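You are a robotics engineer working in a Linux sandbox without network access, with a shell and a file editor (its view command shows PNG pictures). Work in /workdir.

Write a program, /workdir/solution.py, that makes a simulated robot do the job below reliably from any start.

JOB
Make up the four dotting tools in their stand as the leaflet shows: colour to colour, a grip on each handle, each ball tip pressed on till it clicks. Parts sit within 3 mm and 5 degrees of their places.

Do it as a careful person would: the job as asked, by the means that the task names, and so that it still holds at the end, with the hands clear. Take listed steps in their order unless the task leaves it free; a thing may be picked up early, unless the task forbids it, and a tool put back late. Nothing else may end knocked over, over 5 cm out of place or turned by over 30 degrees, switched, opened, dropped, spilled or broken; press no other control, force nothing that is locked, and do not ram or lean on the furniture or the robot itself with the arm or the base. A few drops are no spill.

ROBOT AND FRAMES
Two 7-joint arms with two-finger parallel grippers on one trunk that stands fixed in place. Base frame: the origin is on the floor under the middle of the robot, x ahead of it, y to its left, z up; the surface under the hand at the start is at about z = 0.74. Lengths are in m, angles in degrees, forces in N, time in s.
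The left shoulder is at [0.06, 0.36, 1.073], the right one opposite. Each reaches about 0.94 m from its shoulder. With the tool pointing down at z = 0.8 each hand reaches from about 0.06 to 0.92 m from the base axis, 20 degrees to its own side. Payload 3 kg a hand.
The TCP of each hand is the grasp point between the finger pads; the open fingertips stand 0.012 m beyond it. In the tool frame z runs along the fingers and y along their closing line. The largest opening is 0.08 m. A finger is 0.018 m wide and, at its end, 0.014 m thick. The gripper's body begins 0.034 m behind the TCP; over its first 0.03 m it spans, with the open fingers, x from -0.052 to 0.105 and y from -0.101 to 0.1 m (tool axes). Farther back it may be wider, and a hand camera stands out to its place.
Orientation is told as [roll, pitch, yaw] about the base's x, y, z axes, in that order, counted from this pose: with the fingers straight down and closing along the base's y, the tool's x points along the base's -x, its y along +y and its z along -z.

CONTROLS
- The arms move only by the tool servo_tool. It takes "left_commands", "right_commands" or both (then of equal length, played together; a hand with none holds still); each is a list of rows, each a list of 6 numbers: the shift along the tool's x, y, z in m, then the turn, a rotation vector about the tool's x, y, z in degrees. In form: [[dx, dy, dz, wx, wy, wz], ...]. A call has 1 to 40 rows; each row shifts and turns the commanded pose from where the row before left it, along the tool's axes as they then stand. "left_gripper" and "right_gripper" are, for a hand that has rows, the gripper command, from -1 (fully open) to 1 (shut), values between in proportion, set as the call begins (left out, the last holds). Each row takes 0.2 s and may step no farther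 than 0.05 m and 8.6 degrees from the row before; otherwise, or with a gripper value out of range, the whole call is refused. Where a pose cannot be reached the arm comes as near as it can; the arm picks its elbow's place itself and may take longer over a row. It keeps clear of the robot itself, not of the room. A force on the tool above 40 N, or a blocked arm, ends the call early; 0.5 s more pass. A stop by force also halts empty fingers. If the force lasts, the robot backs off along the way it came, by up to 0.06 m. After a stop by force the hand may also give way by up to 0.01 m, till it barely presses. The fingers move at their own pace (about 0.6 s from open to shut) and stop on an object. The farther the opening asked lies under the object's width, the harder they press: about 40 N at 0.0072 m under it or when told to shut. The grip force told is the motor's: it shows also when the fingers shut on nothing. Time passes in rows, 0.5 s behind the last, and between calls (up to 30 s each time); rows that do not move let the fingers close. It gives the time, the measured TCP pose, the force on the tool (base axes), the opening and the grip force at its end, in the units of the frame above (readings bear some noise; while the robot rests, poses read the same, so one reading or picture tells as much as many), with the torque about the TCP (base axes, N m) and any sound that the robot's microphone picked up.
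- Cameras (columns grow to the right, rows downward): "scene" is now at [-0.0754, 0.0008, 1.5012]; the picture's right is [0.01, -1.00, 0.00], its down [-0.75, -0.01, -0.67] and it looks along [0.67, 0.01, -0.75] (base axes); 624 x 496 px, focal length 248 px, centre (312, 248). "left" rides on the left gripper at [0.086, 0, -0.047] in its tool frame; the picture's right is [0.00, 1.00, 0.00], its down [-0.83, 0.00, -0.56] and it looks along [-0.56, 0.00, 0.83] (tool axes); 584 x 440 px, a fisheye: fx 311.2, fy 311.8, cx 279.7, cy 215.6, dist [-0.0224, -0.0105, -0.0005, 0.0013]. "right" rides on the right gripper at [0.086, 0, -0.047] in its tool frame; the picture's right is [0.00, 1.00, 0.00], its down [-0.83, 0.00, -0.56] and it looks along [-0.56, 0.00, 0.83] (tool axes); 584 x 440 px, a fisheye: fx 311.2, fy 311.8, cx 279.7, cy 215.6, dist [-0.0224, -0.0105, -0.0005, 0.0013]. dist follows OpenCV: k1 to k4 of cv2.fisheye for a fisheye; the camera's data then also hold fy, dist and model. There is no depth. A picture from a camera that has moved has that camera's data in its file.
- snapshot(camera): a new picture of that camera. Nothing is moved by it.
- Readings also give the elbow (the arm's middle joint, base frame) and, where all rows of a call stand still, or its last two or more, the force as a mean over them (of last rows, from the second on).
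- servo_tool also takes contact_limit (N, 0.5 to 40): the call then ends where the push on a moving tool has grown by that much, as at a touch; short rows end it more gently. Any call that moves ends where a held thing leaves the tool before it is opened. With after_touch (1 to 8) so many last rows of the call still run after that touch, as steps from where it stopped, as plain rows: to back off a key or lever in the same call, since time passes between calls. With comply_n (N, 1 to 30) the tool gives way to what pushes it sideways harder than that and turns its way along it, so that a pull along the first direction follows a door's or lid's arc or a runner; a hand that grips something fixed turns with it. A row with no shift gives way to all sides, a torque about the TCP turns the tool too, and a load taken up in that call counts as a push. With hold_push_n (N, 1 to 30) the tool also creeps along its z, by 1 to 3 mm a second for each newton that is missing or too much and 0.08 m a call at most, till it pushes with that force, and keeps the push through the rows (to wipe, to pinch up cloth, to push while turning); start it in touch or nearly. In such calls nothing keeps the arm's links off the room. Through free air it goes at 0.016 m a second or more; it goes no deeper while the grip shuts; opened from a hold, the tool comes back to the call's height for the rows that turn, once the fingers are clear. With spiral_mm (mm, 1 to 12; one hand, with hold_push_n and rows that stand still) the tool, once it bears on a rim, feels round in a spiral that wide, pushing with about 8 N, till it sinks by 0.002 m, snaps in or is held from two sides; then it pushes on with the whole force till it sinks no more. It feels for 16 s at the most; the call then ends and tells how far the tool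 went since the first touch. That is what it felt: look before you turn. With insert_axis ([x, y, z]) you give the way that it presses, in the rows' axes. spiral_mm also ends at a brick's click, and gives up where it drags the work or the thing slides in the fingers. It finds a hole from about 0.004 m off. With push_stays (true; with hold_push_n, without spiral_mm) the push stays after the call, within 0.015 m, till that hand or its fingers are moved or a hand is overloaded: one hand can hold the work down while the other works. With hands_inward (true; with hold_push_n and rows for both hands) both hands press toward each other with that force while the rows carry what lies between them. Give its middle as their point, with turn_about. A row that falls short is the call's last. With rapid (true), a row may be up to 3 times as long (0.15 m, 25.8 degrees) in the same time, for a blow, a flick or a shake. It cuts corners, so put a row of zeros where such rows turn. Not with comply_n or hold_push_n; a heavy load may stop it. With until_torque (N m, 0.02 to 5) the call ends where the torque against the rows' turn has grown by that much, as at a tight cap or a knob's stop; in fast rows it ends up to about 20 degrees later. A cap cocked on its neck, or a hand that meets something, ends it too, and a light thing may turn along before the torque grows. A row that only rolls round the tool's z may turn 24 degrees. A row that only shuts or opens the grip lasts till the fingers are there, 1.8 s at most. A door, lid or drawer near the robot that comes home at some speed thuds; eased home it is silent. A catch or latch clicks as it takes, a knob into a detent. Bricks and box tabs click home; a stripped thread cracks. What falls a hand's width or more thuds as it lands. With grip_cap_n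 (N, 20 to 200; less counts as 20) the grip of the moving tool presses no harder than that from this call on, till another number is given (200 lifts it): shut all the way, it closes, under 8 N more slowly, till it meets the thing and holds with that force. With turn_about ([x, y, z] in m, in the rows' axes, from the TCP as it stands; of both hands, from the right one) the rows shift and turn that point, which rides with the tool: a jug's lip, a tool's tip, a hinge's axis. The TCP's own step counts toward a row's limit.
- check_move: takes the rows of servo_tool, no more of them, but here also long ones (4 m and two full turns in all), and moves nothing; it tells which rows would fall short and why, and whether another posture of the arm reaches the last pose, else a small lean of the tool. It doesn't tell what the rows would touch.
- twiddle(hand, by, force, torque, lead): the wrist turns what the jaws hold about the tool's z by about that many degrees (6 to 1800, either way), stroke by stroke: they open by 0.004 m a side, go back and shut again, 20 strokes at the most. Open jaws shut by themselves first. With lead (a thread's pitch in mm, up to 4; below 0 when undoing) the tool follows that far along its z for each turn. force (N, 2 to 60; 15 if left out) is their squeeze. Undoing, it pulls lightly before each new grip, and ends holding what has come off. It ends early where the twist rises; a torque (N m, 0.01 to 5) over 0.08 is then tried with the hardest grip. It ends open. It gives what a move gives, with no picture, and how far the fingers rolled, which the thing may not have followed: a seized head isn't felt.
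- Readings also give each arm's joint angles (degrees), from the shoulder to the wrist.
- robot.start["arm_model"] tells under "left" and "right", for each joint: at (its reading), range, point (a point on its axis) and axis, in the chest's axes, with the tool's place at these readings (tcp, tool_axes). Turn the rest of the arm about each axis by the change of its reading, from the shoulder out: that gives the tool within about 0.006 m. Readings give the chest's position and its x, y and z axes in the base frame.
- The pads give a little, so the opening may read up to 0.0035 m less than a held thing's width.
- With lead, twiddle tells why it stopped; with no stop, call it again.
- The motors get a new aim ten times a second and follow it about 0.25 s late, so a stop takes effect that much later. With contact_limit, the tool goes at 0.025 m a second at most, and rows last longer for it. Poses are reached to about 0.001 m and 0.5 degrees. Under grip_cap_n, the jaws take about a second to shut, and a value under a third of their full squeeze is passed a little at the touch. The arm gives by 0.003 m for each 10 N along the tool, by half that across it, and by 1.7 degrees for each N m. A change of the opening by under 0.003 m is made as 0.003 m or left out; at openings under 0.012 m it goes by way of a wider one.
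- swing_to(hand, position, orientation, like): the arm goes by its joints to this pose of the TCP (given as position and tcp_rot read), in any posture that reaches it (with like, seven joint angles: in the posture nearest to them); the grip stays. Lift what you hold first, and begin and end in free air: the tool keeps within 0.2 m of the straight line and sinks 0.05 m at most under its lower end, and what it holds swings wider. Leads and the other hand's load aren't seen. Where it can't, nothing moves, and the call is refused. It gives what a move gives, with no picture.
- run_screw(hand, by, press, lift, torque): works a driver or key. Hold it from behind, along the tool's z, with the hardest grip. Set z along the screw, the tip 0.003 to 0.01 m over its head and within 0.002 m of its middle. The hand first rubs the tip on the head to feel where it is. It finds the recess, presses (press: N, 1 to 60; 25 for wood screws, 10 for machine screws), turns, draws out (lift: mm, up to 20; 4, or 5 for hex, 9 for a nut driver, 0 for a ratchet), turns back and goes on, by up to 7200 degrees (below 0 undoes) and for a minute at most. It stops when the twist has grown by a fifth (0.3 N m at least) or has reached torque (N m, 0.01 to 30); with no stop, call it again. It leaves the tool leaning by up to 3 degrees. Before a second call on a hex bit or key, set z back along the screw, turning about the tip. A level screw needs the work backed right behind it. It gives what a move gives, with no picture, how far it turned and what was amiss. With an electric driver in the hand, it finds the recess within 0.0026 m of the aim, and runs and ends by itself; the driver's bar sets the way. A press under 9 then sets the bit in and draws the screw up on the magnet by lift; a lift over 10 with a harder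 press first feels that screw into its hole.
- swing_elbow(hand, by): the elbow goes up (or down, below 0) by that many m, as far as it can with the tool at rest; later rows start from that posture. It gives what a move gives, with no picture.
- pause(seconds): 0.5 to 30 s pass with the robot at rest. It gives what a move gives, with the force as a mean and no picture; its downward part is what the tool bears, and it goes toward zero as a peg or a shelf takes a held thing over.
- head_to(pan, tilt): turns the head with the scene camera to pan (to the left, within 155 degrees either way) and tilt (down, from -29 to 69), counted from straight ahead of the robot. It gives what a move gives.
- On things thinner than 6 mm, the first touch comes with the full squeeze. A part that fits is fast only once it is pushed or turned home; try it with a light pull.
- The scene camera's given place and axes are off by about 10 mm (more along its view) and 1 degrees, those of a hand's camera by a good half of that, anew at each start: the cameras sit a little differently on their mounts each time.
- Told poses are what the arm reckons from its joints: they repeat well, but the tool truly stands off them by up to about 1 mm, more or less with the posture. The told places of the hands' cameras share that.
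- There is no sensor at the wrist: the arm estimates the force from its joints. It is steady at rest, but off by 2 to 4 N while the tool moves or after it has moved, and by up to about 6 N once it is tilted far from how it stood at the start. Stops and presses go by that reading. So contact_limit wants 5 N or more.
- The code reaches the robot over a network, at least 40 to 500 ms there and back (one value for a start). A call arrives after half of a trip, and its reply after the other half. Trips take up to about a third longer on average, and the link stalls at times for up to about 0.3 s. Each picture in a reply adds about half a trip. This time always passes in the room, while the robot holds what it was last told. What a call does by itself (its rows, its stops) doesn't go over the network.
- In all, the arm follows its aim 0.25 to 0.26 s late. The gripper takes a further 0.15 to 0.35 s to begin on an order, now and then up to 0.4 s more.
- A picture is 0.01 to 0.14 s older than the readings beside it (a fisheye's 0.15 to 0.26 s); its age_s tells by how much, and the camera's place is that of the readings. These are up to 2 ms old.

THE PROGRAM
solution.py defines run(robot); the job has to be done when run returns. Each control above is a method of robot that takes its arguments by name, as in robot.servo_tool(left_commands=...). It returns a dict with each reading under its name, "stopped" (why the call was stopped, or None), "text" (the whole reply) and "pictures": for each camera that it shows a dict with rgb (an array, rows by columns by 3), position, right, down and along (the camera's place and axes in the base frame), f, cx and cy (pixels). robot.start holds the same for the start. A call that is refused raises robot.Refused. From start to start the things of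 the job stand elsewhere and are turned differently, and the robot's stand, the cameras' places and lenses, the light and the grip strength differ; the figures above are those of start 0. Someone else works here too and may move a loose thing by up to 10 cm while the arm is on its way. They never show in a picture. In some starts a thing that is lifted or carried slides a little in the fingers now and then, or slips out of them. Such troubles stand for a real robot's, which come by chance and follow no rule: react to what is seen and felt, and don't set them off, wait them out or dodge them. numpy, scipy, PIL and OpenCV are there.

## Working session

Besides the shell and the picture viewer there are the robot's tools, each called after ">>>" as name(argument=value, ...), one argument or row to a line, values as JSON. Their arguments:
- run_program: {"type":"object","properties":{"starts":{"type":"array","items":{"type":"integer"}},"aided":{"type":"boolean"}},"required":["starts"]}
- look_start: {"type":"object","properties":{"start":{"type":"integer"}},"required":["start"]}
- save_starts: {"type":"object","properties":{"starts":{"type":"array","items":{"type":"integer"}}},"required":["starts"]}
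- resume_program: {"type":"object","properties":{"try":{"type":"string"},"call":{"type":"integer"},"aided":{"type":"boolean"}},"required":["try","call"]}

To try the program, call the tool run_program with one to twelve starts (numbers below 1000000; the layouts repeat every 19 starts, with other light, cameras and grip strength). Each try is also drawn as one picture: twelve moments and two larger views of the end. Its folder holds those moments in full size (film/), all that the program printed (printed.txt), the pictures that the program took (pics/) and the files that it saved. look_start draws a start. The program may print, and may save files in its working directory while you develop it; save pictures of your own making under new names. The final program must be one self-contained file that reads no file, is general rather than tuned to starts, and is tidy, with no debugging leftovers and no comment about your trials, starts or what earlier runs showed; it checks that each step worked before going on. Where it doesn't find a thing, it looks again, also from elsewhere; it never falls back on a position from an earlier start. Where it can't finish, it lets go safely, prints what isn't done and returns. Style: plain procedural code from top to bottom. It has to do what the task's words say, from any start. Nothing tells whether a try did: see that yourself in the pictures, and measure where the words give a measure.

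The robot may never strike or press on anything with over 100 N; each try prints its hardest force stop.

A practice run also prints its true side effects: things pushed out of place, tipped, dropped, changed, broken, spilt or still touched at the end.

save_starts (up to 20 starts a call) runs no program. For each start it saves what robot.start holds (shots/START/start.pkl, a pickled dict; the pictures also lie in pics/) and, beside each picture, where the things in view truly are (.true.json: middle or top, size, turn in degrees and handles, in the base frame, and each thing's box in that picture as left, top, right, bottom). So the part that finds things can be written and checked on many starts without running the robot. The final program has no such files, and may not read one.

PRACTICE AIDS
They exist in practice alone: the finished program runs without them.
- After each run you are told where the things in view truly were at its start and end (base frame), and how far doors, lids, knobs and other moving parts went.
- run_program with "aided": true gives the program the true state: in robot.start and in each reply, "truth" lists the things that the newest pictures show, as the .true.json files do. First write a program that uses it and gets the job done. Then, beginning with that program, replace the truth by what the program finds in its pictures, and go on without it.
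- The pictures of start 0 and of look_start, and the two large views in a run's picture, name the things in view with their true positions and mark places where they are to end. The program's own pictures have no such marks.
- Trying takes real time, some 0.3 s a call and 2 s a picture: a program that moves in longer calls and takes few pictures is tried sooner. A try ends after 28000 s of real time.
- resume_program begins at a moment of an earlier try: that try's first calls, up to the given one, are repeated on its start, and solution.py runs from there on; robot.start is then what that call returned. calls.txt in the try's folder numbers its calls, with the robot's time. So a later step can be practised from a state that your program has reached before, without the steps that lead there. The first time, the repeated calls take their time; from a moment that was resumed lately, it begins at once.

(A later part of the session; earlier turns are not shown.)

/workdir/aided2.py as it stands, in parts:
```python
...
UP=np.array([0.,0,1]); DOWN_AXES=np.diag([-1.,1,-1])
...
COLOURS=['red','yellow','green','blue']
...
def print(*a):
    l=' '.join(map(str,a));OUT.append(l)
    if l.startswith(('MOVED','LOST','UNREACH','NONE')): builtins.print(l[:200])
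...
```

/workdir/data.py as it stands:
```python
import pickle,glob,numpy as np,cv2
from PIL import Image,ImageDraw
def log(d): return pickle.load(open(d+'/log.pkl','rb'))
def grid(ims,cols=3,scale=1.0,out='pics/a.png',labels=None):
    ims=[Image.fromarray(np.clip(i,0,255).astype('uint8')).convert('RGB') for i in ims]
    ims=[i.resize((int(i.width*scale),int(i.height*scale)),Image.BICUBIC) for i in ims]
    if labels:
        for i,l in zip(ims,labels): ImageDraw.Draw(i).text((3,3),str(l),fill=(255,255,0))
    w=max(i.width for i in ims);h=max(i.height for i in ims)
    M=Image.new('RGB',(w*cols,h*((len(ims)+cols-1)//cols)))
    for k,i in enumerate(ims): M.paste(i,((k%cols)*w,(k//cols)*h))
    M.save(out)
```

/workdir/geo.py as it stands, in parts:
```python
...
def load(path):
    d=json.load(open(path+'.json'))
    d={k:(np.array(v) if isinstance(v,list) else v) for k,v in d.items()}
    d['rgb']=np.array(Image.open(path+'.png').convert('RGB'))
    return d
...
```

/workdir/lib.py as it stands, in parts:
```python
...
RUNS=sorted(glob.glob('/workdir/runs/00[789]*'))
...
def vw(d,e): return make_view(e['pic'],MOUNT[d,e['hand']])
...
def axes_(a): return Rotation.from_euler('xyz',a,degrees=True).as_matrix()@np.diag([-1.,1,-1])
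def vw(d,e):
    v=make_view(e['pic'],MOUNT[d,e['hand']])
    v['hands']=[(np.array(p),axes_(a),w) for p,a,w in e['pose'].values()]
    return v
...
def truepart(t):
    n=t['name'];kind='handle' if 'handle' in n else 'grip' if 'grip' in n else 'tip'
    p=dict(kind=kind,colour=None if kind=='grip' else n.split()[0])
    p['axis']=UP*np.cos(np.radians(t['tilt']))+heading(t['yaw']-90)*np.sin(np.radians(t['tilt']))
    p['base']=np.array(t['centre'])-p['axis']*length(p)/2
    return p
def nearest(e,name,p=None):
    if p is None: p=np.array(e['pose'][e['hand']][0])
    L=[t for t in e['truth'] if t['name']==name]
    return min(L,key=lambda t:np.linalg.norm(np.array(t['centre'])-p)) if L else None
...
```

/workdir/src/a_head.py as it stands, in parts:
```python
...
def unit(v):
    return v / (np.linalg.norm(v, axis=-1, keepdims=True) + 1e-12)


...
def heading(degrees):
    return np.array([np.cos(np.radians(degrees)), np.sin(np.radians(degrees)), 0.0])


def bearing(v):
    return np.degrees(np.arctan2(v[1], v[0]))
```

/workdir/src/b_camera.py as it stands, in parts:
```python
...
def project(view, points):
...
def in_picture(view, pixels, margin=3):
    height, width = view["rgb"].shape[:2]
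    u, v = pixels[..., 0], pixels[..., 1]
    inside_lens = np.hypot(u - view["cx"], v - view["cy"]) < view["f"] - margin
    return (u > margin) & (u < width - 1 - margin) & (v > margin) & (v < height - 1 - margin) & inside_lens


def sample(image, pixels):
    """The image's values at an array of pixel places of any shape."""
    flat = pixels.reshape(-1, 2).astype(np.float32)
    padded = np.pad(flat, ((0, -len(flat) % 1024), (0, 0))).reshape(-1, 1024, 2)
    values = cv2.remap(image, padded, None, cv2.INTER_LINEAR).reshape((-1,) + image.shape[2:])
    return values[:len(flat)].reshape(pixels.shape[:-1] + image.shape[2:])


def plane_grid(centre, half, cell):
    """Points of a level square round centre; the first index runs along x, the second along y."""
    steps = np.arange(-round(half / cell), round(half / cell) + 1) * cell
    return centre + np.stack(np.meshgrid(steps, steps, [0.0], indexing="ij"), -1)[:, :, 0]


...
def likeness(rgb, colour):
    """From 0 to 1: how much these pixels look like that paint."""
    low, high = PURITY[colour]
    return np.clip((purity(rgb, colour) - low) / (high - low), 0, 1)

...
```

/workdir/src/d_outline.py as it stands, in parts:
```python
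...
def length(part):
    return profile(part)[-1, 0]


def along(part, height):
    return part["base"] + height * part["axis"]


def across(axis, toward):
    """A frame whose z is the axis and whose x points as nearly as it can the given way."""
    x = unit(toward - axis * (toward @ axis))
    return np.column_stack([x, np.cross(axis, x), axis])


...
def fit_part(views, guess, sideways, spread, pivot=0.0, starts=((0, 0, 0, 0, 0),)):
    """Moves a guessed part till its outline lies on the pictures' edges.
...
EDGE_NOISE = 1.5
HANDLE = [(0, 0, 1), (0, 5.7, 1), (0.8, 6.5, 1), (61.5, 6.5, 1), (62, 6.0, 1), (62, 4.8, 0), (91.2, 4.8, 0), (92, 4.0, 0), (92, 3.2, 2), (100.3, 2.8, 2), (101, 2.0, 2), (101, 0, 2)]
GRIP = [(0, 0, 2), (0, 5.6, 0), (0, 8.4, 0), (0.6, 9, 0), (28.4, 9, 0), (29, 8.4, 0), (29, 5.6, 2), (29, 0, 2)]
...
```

View /workdir/pics/a.png

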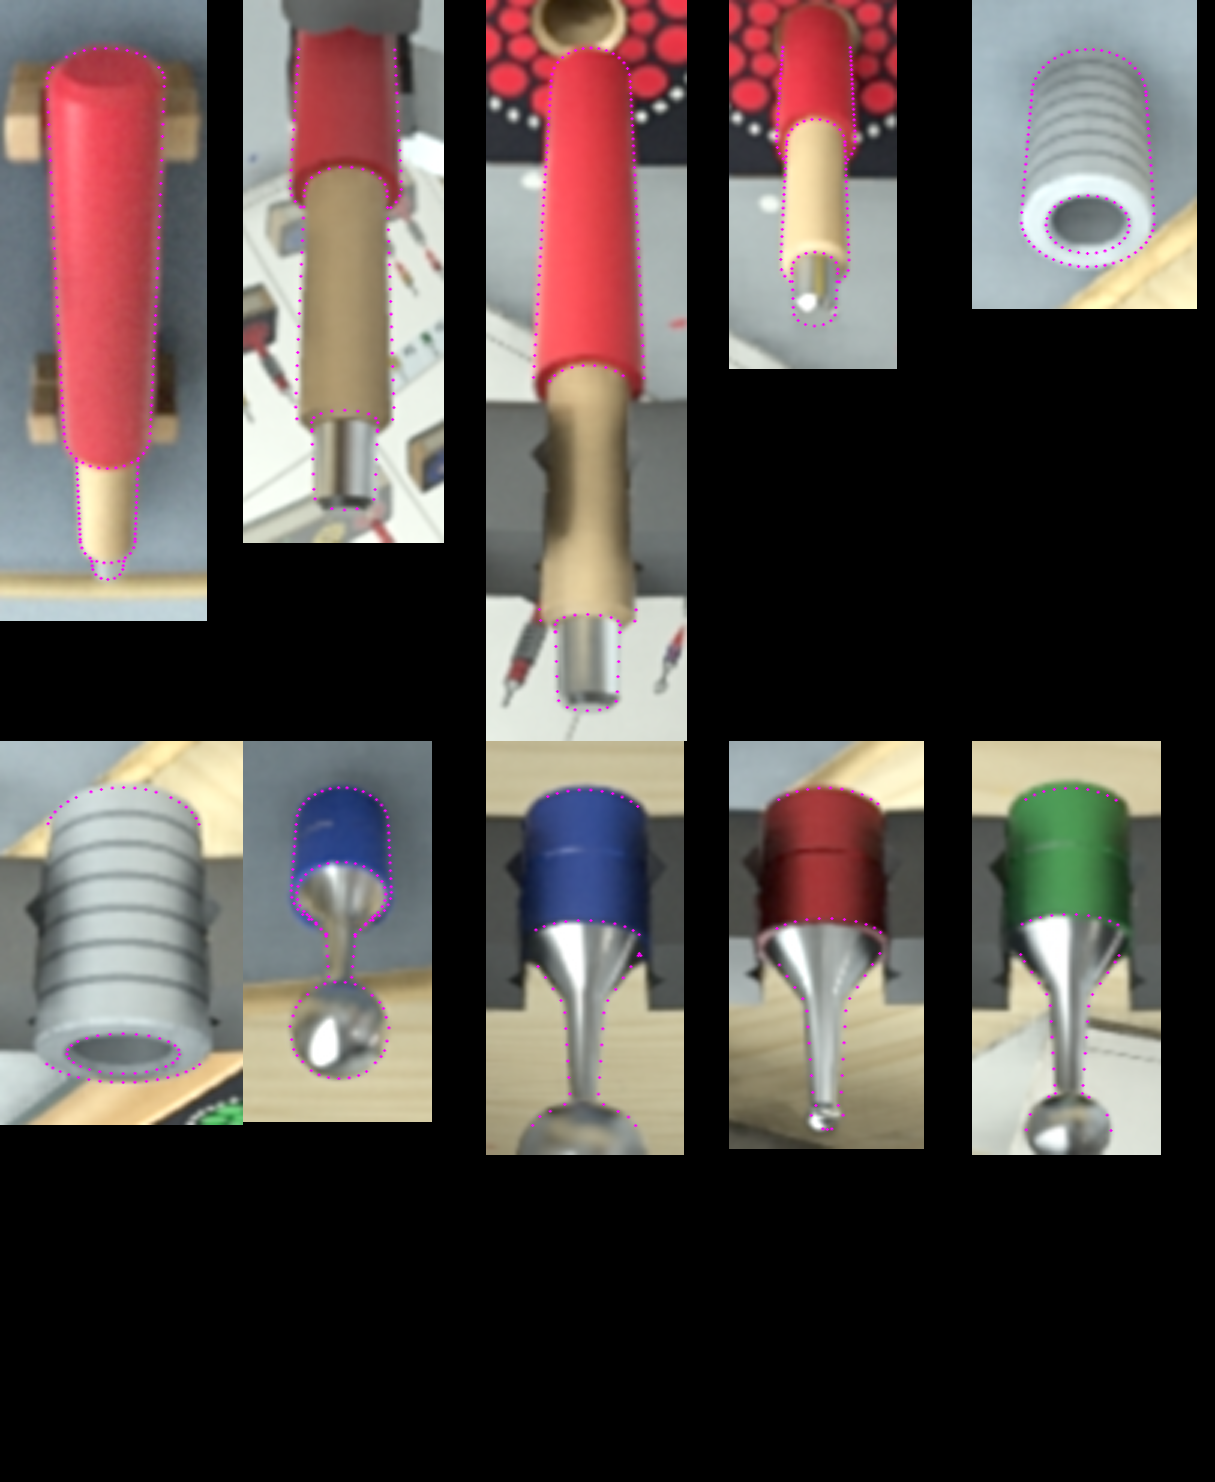

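```bash
cd /workdir && cat > t4.py <<'E'
import sys
import lib
from lib import *
kind=sys.argv[1]
rng=np.random.default_rng(0)
D=[]
for d in RUNS:
    L=log(d);C=[]
    for e in L:
        tag,_,name=e['tag'].partition(' ')
        if kind not in name: continue
        if tag not in (('look','hand2','near','taken','done') if kind=='handle' else ('look','lift','near')): continue
        t=nearest(e,name)
        if t is None: continue
        g=truepart(t)
        if kind=='handle' and tag in('hand2','taken'):
            g['axis']=-axes_([0,-45,-90])[:,0];g['base']=np.array(t['centre'])-g['axis']*0.0505
        if tag=='done': g['sunk']=0.03
        C.append((e,g,tag))
    for i in rng.choice(len(C),8,replace=False): D.append((vw(d,C[i][0]),)+C[i][1:])
def setp(p):
    if kind=='handle':
        lib.HANDLE=[(0,0,1),(0,p['rb']-p['c0'],1),(p['c0'],p['rb'],1),(p['s1']-p['c1'],p['rb'],1),(p['s1'],p['rb']-p['c1'],1),(p['s1'],p['rn'],0),(p['s2']-p['c2'],p['rn'],0),(p['s2'],p['rn']-p['c3'],0),(p['s2'],p['p0'],2),(p['s3']-p['c4'],p['p1'],2),(p['s3'],p['p1']-p['c4'],2),(p['s3'],0,2)];return lib.HANDLE
    if kind=='grip':
        lib.GRIP=[(0,0,2),(0,p['ri'],0),(0,p['r']-p['c'],0),(p['c'],p['r'],0),(p['h']-p['c'],p['r'],0),(p['h'],p['r']-p['c'],0),(p['h'],p['ri'],2),(p['h'],0,2)];return lib.GRIP
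    lib.TIP=[(0,0,2),(0,3.5,1),(0,p['r']-p['c'],1),(p['c'],p['r'],1),(p['h']-p['c1'],p['r'],1),(p['h'],p['r']-p['c1'],1),(p['h'],p['r0'],0),(p['h1'],p['r1'],0),(p['st']-0.1,p['r2'],0)];lib.TIP_STEM=p['st']
    lib.BALL_RADIUS=dict(red=p['br'],yellow=p['by'],green=p['bg'],blue=p['bb']);return lib.TIP,lib.TIP_STEM,lib.BALL_RADIUS
P=dict(handle=dict(rb=6.5,c0=0.8,s1=62,c1=0.5,rn=4.8,s2=92,c2=0.8,c3=0.8,p0=3.2,p1=2.8,s3=101,c4=0.7),grip=dict(ri=5.6,r=9,c=0.6,h=29),tip=dict(r=7,c=0.4,h=16,c1=0.3,r0=6.2,h1=23,r1=2,r2=1.3,st=34,br=1.5,by=2.5,bg=4,bb=6))[kind]
def ev(p):
    setp(p);s=[]
    for v,g,tag in D:
        f=fit_part([v],g,v['frame'][:,0],[0.0007,0.0007,0.0007,0.01,0.01],length(g)/2)
        s.append(f['match']-0.004*f['stray']**2)
    return np.mean(s)
best=ev(P);print(best)
for st in (0.4,0.2,0.1):
    for k in P:
        for sg in (1,-1):
            ok=False
            while True:
                q=dict(P);q[k]=round(P[k]+sg*st,2)
                if q[k]<0.05: break
                s=ev(q)
                if s>best+2e-4: best,P,ok=s,q,True
                else: break
            if ok: break
    print(st,round(best,4),P,flush=True)
print(setp(P))
E
export OMP_NUM_THREADS=1; (python3 t4.py handle > o1.txt; ) & (python3 t4.py grip > o2.txt; python3 t4.py tip > o3.txt); wait; cat o1.txt o2.txt o3.txt
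```

```text
0.6774993796025718
0.4 0.6844 {'rb': 6.5, 'c0': 1.2, 's1': 62.4, 'c1': 0.5, 'rn': 4.8, 's2': 92, 'c2': 1.6, 'c3': 0.8, 'p0': 3.2, 'p1': 2.8, 's3': 101, 'c4': 0.7}
0.2 0.7105 {'rb': 6.5, 'c0': 1.4, 's1': 62.2, 'c1': 0.5, 'rn': 4.6, 's2': 92.4, 'c2': 1.4, 'c3': 1.0, 'p0': 3.2, 'p1': 2.8, 's3': 101, 'c4': 0.7}
0.1 0.7146 {'rb': 6.5, 'c0': 1.4, 's1': 62.1, 'c1': 0.3, 'rn': 4.6, 's2': 92.4, 'c2': 1.3, 'c3': 1.0, 'p0': 3.1, 'p1': 2.9, 's3': 101, 'c4': 0.7}
[(0, 0, 1), (0, 5.1, 1), (1.4, 6.5, 1), (61.800000000000004, 6.5, 1), (62.1, 6.2, 1), (62.1, 4.6, 0), (91.10000000000001, 4.6, 0), (92.4, 3.5999999999999996, 0), (92.4, 3.1, 2), (100.3, 2.9, 2), (101, 2.2, 2), (101, 0, 2)]
0.5119654323411956
0.4 0.5755 {'ri': 4.8, 'r': 9, 'c': 0.2, 'h': 28.6}
0.2 0.5867 {'ri': 4.8, 'r': 8.8, 'c': 0.2, 'h': 28.8}
0.1 0.6031 {'ri': 4.9, 'r': 8.8, 'c': 0.1, 'h': 28.7}
[(0, 0, 2), (0, 4.9, 0), (0, 8.700000000000001, 0), (0.1, 8.8, 0), (28.599999999999998, 8.8, 0), (28.7, 8.700000000000001, 0), (28.7, 4.9, 2), (28.7, 0, 2)]
0.4545202130589253
0.4 0.5099 {'r': 7.4, 'c': 0.4, 'h': 16.4, 'c1': 0.3, 'r0': 6.2, 'h1': 23, 'r1': 2, 'r2': 0.9, 'st': 33.6, 'br': 0.7, 'by': 2.5, 'bg': 3.6, 'bb': 6}
0.2 0.5292 {'r': 7.2, 'c': 0.2, 'h': 16.6, 'c1': 0.1, 'r0': 6.2, 'h1': 23, 'r1': 2, 'r2': 0.9, 'st': 33.8, 'br': 0.7, 'by': 2.5, 'bg': 4.0, 'bb': 6}
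0.1 0.5352 {'r': 7.1, 'c': 0.1, 'h': 16.6, 'c1': 0.1, 'r0': 6.2, 'h1': 22.9, 'r1': 2, 'r2': 1.0, 'st': 33.8, 'br': 0.8, 'by': 2.5, 'bg': 3.9, 'bb': 6}
([(0, 0, 2), (0, 3.5, 1), (0, 7.0, 1), (0.1, 7.1, 1), (16.5, 7.1, 1), (16.6, 7.0, 1), (16.6, 6.2, 0), (22.9, 2, 0), (33.699999999999996, 1.0, 0)], 33.8, {'red': 0.8, 'yellow': 2.5, 'green': 3.9, 'blue': 6})
```

```bash
cd /workdir && python3 - <<'E'
s=open('src/d_outline.py').read()
i=s.index('HANDLE = [')
s=s[:i]+'''HANDLE = [(0, 0, 1), (0, 5.1, 1), (1.4, 6.5, 1), (61.8, 6.5, 1), (62.1, 6.2, 1), (62.1, 4.6, 0), (91.1, 4.6, 0),
          (92.4, 3.6, 0), (92.4, 3.1, 2), (100.3, 2.9, 2), (101, 2.2, 2), (101, 0, 2)]
GRIP = [(0, 0, 2), (0, 4.9, 0), (0, 8.8, 0), (28.8, 8.8, 0), (28.8, 4.9, 2), (28.8, 0, 2)]
TIP = [(0, 0, 2), (0, 3.5, 1), (0, 7.1, 1), (16.6, 7.1, 1), (16.6, 6.2, 0), (23, 2.0, 0), (33.7, 1.0, 0)]
TIP_STEM = 33.8
BALL_RADIUS = {"red": 1.5, "yellow": 2.5, "green": 4, "blue": 6}
'''
open('src/d_outline.py','w').write(s)
E
cat > t5.py <<'E'
from lib import *
rng=np.random.default_rng(0)
R={};bad=[]
ST=[(0,0,0,0,0)]+[tuple(s*np.eye(5)[k]) for k in (0,2,3) for s in (-1,1)]
for d in RUNS:
    L=log(d)
    for i,e in enumerate(L):
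        tag,_,name=e['tag'].partition(' ')
        if tag not in ('lift','near','taken','carried','above'): continue
        t=nearest(e,name);g=truepart(t);p,a,w=e['pose'][e['hand']];T=axes_(a);p=np.array(p)
        if w<0.003: continue
        if tag in('carried','taken'):
            g['axis']=-axes_([0,-45,-90])[:,0];g['base']=np.array(t['centre'])-g['axis']*0.0505
        elif t['tilt']<5: g['axis']=UP;g['base']=np.array(t['centre'])-UP*length(g)/2
        v=vw(d,e);piv=(p-g['base'])@g['axis']
        F=across(g['axis'],np.cross(T[:,1],g['axis']))
        n=rng.normal(size=3)*[0.0015,0.002,0.035]
        ax=unit(g['axis']+F[:,0]*n[2]);g2=dict(g,axis=ax,base=along(g,piv)+F[:,0]*n[0]+F[:,2]*n[1]-piv*ax)
        f=fit_part([v],g2,F[:,0],[0.003,0.001,0.004,0.07,0.01],piv,ST)
        s=0.08 if tag in('carried',) or (tag=='lift' and g['kind']=='handle') else 0
        r=np.r_[(along(f,s)-along(g,s))@F*1000,np.degrees((f['axis']-g['axis'])@F[:,:2]),f['match']]
        R.setdefault((g['kind'],tag),[]).append(r)
        if np.abs(r[:3]).max()>3.5: bad.append((d[-6:],i,e['tag'],r))
for k,v in R.items():
    v=np.array(v);print(k,len(v),'mean',v.mean(0),'sd',v.std(0),'max',np.abs(v).max(0)[:5],'minmatch %.2f'%v[:,5].min())
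print(len(bad))
for b in bad[:15]: print(*b)
E
python3 t5.py
```

```text
('handle', 'lift') 67 mean [ 0.04  0.01  0.16 -0.03  0.04  0.74] sd [0.51 0.71 0.98 0.35 0.35 0.05] max [1.22 1.8  2.43 1.02 0.64] minmatch 0.62
('handle', 'carried') 67 mean [ 0.21  0.15  1.15 -0.8   0.03  0.56] sd [0.92 0.88 0.93 0.69 0.34 0.05] max [2.42 1.74 3.83 3.35 0.77] minmatch 0.45
('handle', 'taken') 67 mean [ 0.8   0.05 -0.77  0.03  0.11  0.77] sd [1.32 0.68 1.02 0.74 0.21 0.06] max [8.3  1.47 5.55 4.36 0.59] minmatch 0.59
('handle', 'above') 67 mean [-0.99 -0.16 -0.38  0.87  0.13  0.69] sd [1.44 0.81 0.82 1.16 0.18 0.08] max [5.45 1.82 2.48 5.01 0.59] minmatch 0.42
('handle', 'near') 67 mean [-0.51 -0.13 -0.19  0.2   0.09  0.65] sd [1.44 0.78 0.62 0.74 0.14 0.09] max [6.91 1.72 2.38 4.07 0.48] minmatch 0.29
('grip', 'lift') 67 mean [ 0.44  0.15 -0.17 -0.88 -0.01  0.65] sd [1.22 0.83 0.67 1.3  0.07 0.07] max [6.72 2.15 3.5  5.4  0.15] minmatch 0.47
('grip', 'above') 67 mean [ 0.2  -0.1  -0.2  -1.35  0.    0.71] sd [0.86 0.79 0.96 1.78 0.06 0.1 ] max [2.64 1.84 6.47 5.99 0.16] minmatch 0.36
('grip', 'near') 67 mean [ 0.29  0.02 -0.02 -1.45 -0.    0.7 ] sd [1.09 0.72 0.73 1.72 0.06 0.09] max [4.46 1.65 3.46 5.58 0.15] minmatch 0.54
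('tip', 'lift') 67 mean [ 0.5   0.05  0.12 -0.42 -0.01  0.68] sd [0.89 0.68 0.84 0.98 0.08 0.09] max [2.55 1.57 3.54 3.39 0.3 ] minmatch 0.26
('tip', 'above') 67 mean [ 0.33 -0.02  0.1  -0.15  0.04  0.65] sd [0.95 0.74 0.69 1.11 0.1  0.07] max [3.4  1.82 1.86 3.91 0.55] minmatch 0.49
('tip', 'near') 67 mean [ 0.33 -0.01  0.04 -0.04  0.01  0.64] sd [0.85 0.69 0.81 0.93 0.07 0.07] max [2.07 1.79 2.77 2.2  0.23] minmatch 0.47
16
tart17 15 near blue tool handle [-5.52 -0.27 -0.07  0.94  0.1   0.29]
tart13 76 lift grey finger grip [ 4.12 -0.79 -1.44 -4.54 -0.01  0.47]
tart13 78 near grey finger grip [ 4.39  0.3  -2.14 -3.95 -0.01  0.68]
tart13 85 lift grey finger grip [ 6.72 -0.07 -3.5  -4.21 -0.01  0.67]
tart13 87 near grey finger grip [ 4.46  0.61 -3.46 -3.78 -0.01  0.68]
tart13 103 lift green ball tip [ 0.18  0.69 -3.54 -1.67 -0.    0.26]
start2 38 above green tool handle [-3.5   0.13 -0.71  2.94 -0.05  0.7 ]
start2 77 above grey finger grip [ 1.56 -0.51 -6.47 -1.88  0.04  0.36]
start9 15 near red tool handle [-5.51 -0.41 -0.2   3.67 -0.37  0.4 ]
rt1007 37 taken yellow tool handle [ 5.    0.1  -0.07 -2.1   0.22  0.68]
rt2008 13 taken blue tool handle [ 1.76  0.09 -5.55  0.15  0.21  0.66]
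start4 22 carried green tool handle [ 0.45  0.    3.83 -2.44 -0.53  0.61]
t40011 38 above green tool handle [-5.45  0.49 -0.5   3.7   0.03  0.64]
start5 25 taken green tool handle [ 8.3  -0.18 -2.39 -4.36  0.31  0.63]
700015 27 near green tool handle [-6.91 -0.29  0.76  4.07  0.18  0.42]
```

```bash
cd /workdir && cat > jstat.py <<'E'
import glob,re,os,sys,numpy as np,pickle
d=pickle.load(open('shots/0/start.pkl','rb'))
print([j['range'] for j in d['arm_model']['left']['joints']] if 'joints' in d['arm_model']['left'] else d['arm_model']['left'])
for d in sorted(glob.glob(sys.argv[1])):
    f=d+'/out.txt' if os.path.exists(d+'/out.txt') else d+'/printed.txt'
    J={'left':[],'right':[]};msg=[]
    for l in open(f):
        m=re.match(r'\s+mv (\S+) (\w+) \[(.*?)\] \[(.*?)\] e \[(.*?)\] j \[(.*?)\] F .*? w \S+ (.*)',l)
        if not m: continue
        J[m[2]].append(np.array(m[6].split(),float))
        e=np.array(m[5].split(),float)
        if np.linalg.norm(e)>7 and 'stopped' not in m[7]: msg.append((m[1],m[2],m[3],e.tolist(),m[7][:80]))
    print(d[-8:],*[h[0]+str(np.min(J[h],0).astype(int))+str(np.max(J[h],0).astype(int)) for h in J],len(msg),msg[:1])
E
python3 jstat.py 'runs/00[789]*' | sed 's/  */ /g'
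```

```text
{'at': [22.16, -1.42, 7.14, 124.84, 0.21, 56.58, 29.22], 'range': [[-164.0, 164.0], [-99.0, 99.0], [-164.0, 164.0], [6.0, 174.0], [-164.0, 164.0], [-33.0, 179.0], [-209.0, 119.0]], 'point': [[0.06, 0.36, 0.0], [0.06, 0.36, 0.0], [0.0527, 0.363, 0.3159], [0.1247, 0.3226, 0.3179], [0.444, 0.1439, 0.1753], [0.444, 0.1439, 0.1753], [0.5208, 0.101, 0.0683]], 'axis': [[0.0, 0.0, -1.0], [0.3772, 0.9261, 0.0], [0.023, -0.0094, -0.9997], [0.4894, 0.872, 0.0031], [-0.7286, 0.407, 0.5508], [0.4877, 0.873, 0.0], [0.0, 0.0, 1.0]], 'slides': [False, False, False, False, False, False, False], 'tcp': [0.5208, 0.101, -0.0317], 'tool_axes': [[-1.0, -0.0005, 0.0], [-0.0005, 1.0, 0.0], [0.0, 0.0, -1.0]]}
_start17 l[-79 6 -12 68 -45 22 -99][ 31 70 80 126 37 64 68] r[ -7 5 -6 51 -55 30 -151][ 28 74 35 126 58 89 70] 0 []
_start13 l[-82 6 -12 67 -53 20 -91][ 32 75 82 135 24 64 68] r[ -9 6 -5 53 -50 33 -133][ 26 65 33 126 50 77 70] 0 []
_start16 l[ -76 6 -20 68 -41 22 -105][ 36 68 79 126 46 64 66] r[ -10 6 -11 54 -60 33 -164][ 25 67 32 126 56 88 71] 1 [('161.1', 'right', ' 0.7213 -0.042 0.8267', [1.5, -0.9, -27.3], "['the right tool went since the first touch: [0.0017, -0.001, -0.0025]']")]
8_start2 l[ -65 3 -19 96 -44 9 -123][ 43 49 86 146 78 52 68] r[ -7 -10 -4 87 -19 12 -58][ 24 46 32 147 73 55 73] 2 [('130.7', 'right', ' 0.63 -0.0475 0.8283', [2.4, -0.4, -27.0], "['the right tool went since the first touch: [0.0026, -0.0005, -0.0017]']")]
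8_start9 l[-83 6 -15 79 -52 23 -97][ 32 76 82 126 33 59 66] r[ -8 6 -3 47 -57 19 -157][ 30 71 37 134 56 89 71] 0 []
9_start1 l[ -64 6 -15 72 -37 23 -106][ 32 63 76 126 48 62 66] r[ -8 6 -8 59 -46 19 -152][ 34 68 35 135 57 77 70] 0 []
tart1007 l[ -82 4 -20 110 -56 9 -121][ 39 65 86 141 74 55 66] r[-14 -10 -6 81 -27 13 -56][ 35 50 38 145 72 58 74] 0 []
tart2008 l[-83 6 -10 68 -53 20 -88][ 30 75 82 134 19 64 69] r[ -12 6 -5 54 -53 21 -130][ 24 65 34 129 56 76 71] 0 []
art30010 l[-83 6 -16 78 -52 23 -97][ 32 75 82 126 34 60 66] r[ -7 5 -5 47 -56 19 -157][ 31 71 36 135 58 89 71] 0 []
9_start4 l[-79 6 -12 67 -46 22 -98][ 37 71 80 126 35 64 69] r[-11 5 -9 71 -18 15 -61][ 22 54 29 143 58 62 69] 2 [('137.8', 'right', ' 0.7517 -0.1104 0.8272', [-1.9, -3.0, -26.4], "['the right tool went since the first touch: [-0.0017, -0.0033, -0.0019]']")]
art40011 l[ -77 6 -14 68 -43 21 -103][ 35 70 80 126 43 64 67] r[ -10 6 -11 55 -60 33 -164][ 24 67 32 126 56 88 71] 3 [('190.9', 'right', ' 0.7209 -0.0445 0.8286', [2.0, -2.4, -26.1], "['the right tool went since the first touch: [0.0016, -0.0024, -0.0015]']")]
9_start5 l[ -68 6 -20 86 -34 20 -105][ 35 62 78 126 46 56 65] r[ -14 5 -4 62 -51 24 -146][ 31 67 36 126 57 76 71] 1 [('125.1', 'right', ' 0.599 -0.4284 0.9751', [-1.0, -8.4, -4.9], '[]')]
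art50012 l[ -79 6 -14 68 -45 22 -100][ 38 70 80 126 39 64 69] r[-13 6 -9 71 -20 15 -60][ 21 54 34 143 57 62 70] 0 []
9_start6 l[ -14 5 -24 82 -8 13 -118][ 43 44 41 145 69 57 64] r[-18 2 -8 76 -26 13 -55][ 28 52 40 146 63 60 73] 0 []
rt600014 l[-82 6 -14 68 -52 20 -95][ 33 74 82 135 30 64 67] r[ -9 6 -6 54 -50 21 -130][ 25 65 32 130 57 77 70] 0 []
rt700015 l[ -80 6 -13 68 -45 22 -100][ 31 71 80 126 38 64 67] r[ -7 6 -5 52 -54 30 -151][ 29 74 35 126 58 90 70] 0 []
rt800018 l[-80 6 -13 68 -47 22 -99][ 38 70 80 126 37 64 69] r[-11 6 -8 71 -18 15 -61][ 21 55 30 142 57 62 69] 0 []
```

```bash
cd /workdir && cat > src/e_spot.py <<'E'

# ---------------------------------------------------------------- spotting loose parts

def upright(kind, colour, place, floor=TABLE + 0.003):
    return dict(kind=kind, colour=colour, base=np.r_[place[:2], floor], axis=UP)


def lying(kind, colour, place, middle, yaw, height):
    return dict(kind=kind, colour=colour, base=np.r_[place[:2], height] - middle * heading(yaw), axis=heading(yaw))


def is_upright(part):
    return part["axis"][2] > 0.7


def middle(part):
    return along(part, length(part) / 2)


def paint_guesses(view, kind, colour, around, half):
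    """Guesses from patches of that colour which have about the size of a handle's body or a tip's collar."""
    grid = plane_grid(np.r_[around[:2], TABLE + 0.013], half, 0.001)
    pixels = project(view, grid)
    patches = (likeness(sample(view["rgb"], pixels), colour) > 0.4) & in_picture(view, pixels)
    patches = cv2.morphologyEx(patches.astype(np.uint8), cv2.MORPH_CLOSE, np.ones((3, 3)))
    count, labels, stats, _ = cv2.connectedComponentsWithStats(patches)
    low, high = (350, 2200) if kind == "handle" else (35, 600)
    guesses = []
    for label in range(1, count):
        if not low < stats[label, cv2.CC_STAT_AREA] < high:
            continue
        points = grid[labels == label]
        centre = points.mean(0)
        sizes, directions = np.linalg.eigh(np.cov(points[:, :2].T))
        if kind == "handle" and 0.04 < np.sqrt(12 * sizes[1]) < 0.09:
            guesses += [lying(kind, colour, centre, 0.031, bearing(directions[:, 1]) + flip, centre[2] + 0.002) for flip in (0, 180)]
        elif kind == "tip" and np.sqrt(12 * sizes[1]) < 0.04:
            guesses.append(upright(kind, colour, centre, TABLE + 0.005))
    return guesses


def ring_guesses(view, around, half):
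    """Guesses from grey rings with a dark middle, as the top of a standing grip is."""
    grid = plane_grid(np.r_[around[:2], TABLE + 0.033], half, 0.001)
    pixels = project(view, grid)
    top = sample(view["rgb"], pixels)
    grey, tone = np.log(top.min(2) + 8), np.log(top.max(2) + 8)
    ring = [cv2.warpAffine(grey, np.c_[np.eye(2), 6.8 * heading(a)[:2]], grey.shape) for a in range(0, 360, 30)]
    strength = (np.sort(ring, axis=0)[1] - cv2.GaussianBlur(tone, (0, 0), 1.8)) * in_picture(view, pixels, 12)
    peaks = np.argwhere((strength == cv2.dilate(strength, np.ones((11, 11)))) & (strength > 0.12))
    peaks = sorted(peaks, key=lambda p: -strength[tuple(p)])[:16]
    return [upright("grip", None, grid[tuple(p)], TABLE + 0.004) for p in peaks]


def fit_loose(views, guess, slack):
    """Fits a part that stands or lies by itself, from a guess that may be off by slack."""
    if is_upright(guess):
        sideways, spread = heading(0), [slack, slack, 0.003, 0.006, 0.006]
        nudges = [(0, 0, 0, 0, 0), (1, 0, 0, 0, 0), (-1, 0, 0, 0, 0), (0, 1, 0, 0, 0), (0, -1, 0, 0, 0)]
    else:
        sideways, spread = np.cross(UP, guess["axis"]), [slack, 0.005, slack, slack / length(guess) * 2, 0.01]
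        nudges = [(0, 0, 0, 0, 0), (0, 0, 1, 0, 0), (0, 0, -1, 0, 0), (0, -1.5, 0, 0, 0)]
    return fit_part(views, guess, sideways, spread, length(guess) / 3, nudges)


def spot(view, kind, colour, around, half):
    """The loose parts of this sort that the view seems to show near a place, the clearest first."""
    guesses = ring_guesses(view, around, half) if kind == "grip" else paint_guesses(view, kind, colour, around, half)
    fits = [fit_loose([view], guess, 0.003) for guess in guesses]
    return sorted(fits, key=lambda fit: -fit["match"])

E
cat > t6.py <<'E'
from lib import *
R={};F={};t0=time.time();n=0
for d in RUNS:
    L=log(d)
    tray=[e for e in L if e['tag'].startswith('tray')][0]
    for e in (L[6],tray):
        v=vw(d,e)
        for kind,colours in ((('handle',COLOURS),) if e is L[6] else (('grip',[None]),('tip',COLOURS))):
            for c in colours:
                fs=spot(v,kind,c,v['position']+[0.05,0,0],0.25);n+=1
                T=[truepart(t) for t in e['truth'] if t['name']=={'handle':f'{c} tool handle','grip':'grey finger grip','tip':f'{c} ball tip'}[kind]]
                used=set()
                for g in T:
                    ok=[i for i,f in enumerate(fs) if np.linalg.norm(middle(f)-middle(g))<0.008 and f['axis']@g['axis']>0.9]
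                    if not ok: print('miss',d[-6:],kind,c,g['base']);continue
                    used|=set(ok);f=fs[ok[0]]
                    R.setdefault(kind,[]).append(np.r_[(middle(f)-middle(g))*1000,f['match']])
                    if f['match']<0.35: print('weak',d[-6:],kind,c,round(f['match'],2))
                for i,f in enumerate(fs):
                    if i not in used:
                        F.setdefault(kind,[]).append(f['match'])
                        if f['match']>0.45 and kind!='handle': print('false',d[-6:],kind,c,f['base'],round(f['match'],2))
for k,v in R.items():
    v=np.array(v);print(k,len(v),'mean',v.mean(0),'sd',v.std(0),'max',np.abs(v).max(0),'min',v[:,3].min().round(2),'false',len(F.get(k,[])),np.sort(F.get(k,[]))[-6:])
print((time.time()-t0)/n)
E
python3 t6.py
```

```text
weak tart17 tip blue 0.33Traceback (most recent call last):
  File "/workdir/t6.py", line 10, in <module>
    fs=spot(v,kind,c,v['position']+[0.05,0,0],0.25);n+=1
  File "/workdir/src/e_spot.py", line 69, in spot
    fits = [fit_loose([view], guess, 0.003) for guess in guesses]
            ~~~~~~~~~^^^^^^^^^^^^^^^^^^^^^^
  File "/workdir/src/e_spot.py", line 63, in fit_loose
    return fit_part(views, guess, sideways, spread, length(guess) / 3, nudges)
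  File "/workdir/src/d_outline.py", line 125, in fit_part
    points, normals, _, strength, shift = edges_near(part, view, reach)
                                          ~~~~~~~~~~^^^^^^^^^^^^^^^^^^^
  File "/workdir/src/d_outline.py", line 91, in edges_near
    values = sum(sample(view["rgb"], line + run[:, None] * k) for k in (-1, 0, 1)) / 3
             ~~~^^^^^^^^^^^^^^^^^^^^^^^^^^^^^^^^^^^^^^^^^^^^^^^^^^^^^^^^^^^^^^^^^^
  File "/workdir/src/d_outline.py", line 91, in <genexpr>
    values = sum(sample(view["rgb"], line + run[:, None] * k) for k in (-1, 0, 1)) / 3
                 ~~~~~~^^^^^^^^^^^^^^^^^^^^^^^^^^^^^^^^^^^^^^
  File "/workdir/src/b_camera.py", line 37, in sample
    values = cv2.remap(image, padded, None, cv2.INTER_LINEAR).reshape((-1,) + image.shape[2:])
             ~~~~~~~~~^^^^^^^^^^^^^^^^^^^^^^^^^^^^^^^^^^^^^^^
cv2.error: OpenCV(4.12.0) /io/opencv/modules/imgproc/src/imgwarp.cpp:1703: error: (-215:Assertion failed) !_map1.empty() in function 'remap'
```

```bash
cd /workdir && sed -i 's/padded = np.pad(flat, ((0, -len(flat) % 1024), (0, 0)))/padded = np.pad(flat, ((0, 1024 - len(flat) % 1024), (0, 0)))/' src/b_camera.py && python3 t6.py
```

```text
weak tart17 tip blue 0.33
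weak rt1007 tip blue 0.35
weak 700015 tip blue 0.28
false 800018 grip None [ 0.77 -0.25  0.74] 0.56
handle 68 mean [ 0.94 -1.   -0.92  0.76] sd [1.44 1.41 1.13 0.04] max [4.34 5.1  3.65 0.84] min 0.67 false 100 [0.51 0.51 0.51 0.52 0.53 0.53]
grip 68 mean [ 0.34 -0.1  -1.99  0.67] sd [0.92 1.01 0.38 0.05] max [2.17 2.65 3.   0.83] min 0.56 false 6 [0.02 0.23 0.28 0.29 0.3  0.56]
tip 68 mean [-0.74 -0.18  2.    0.43] sd [1.03 1.01 0.58 0.05] max [2.66 2.66 3.03 0.53] min 0.28 false 1 [0.32]
0.14859694748922112
```

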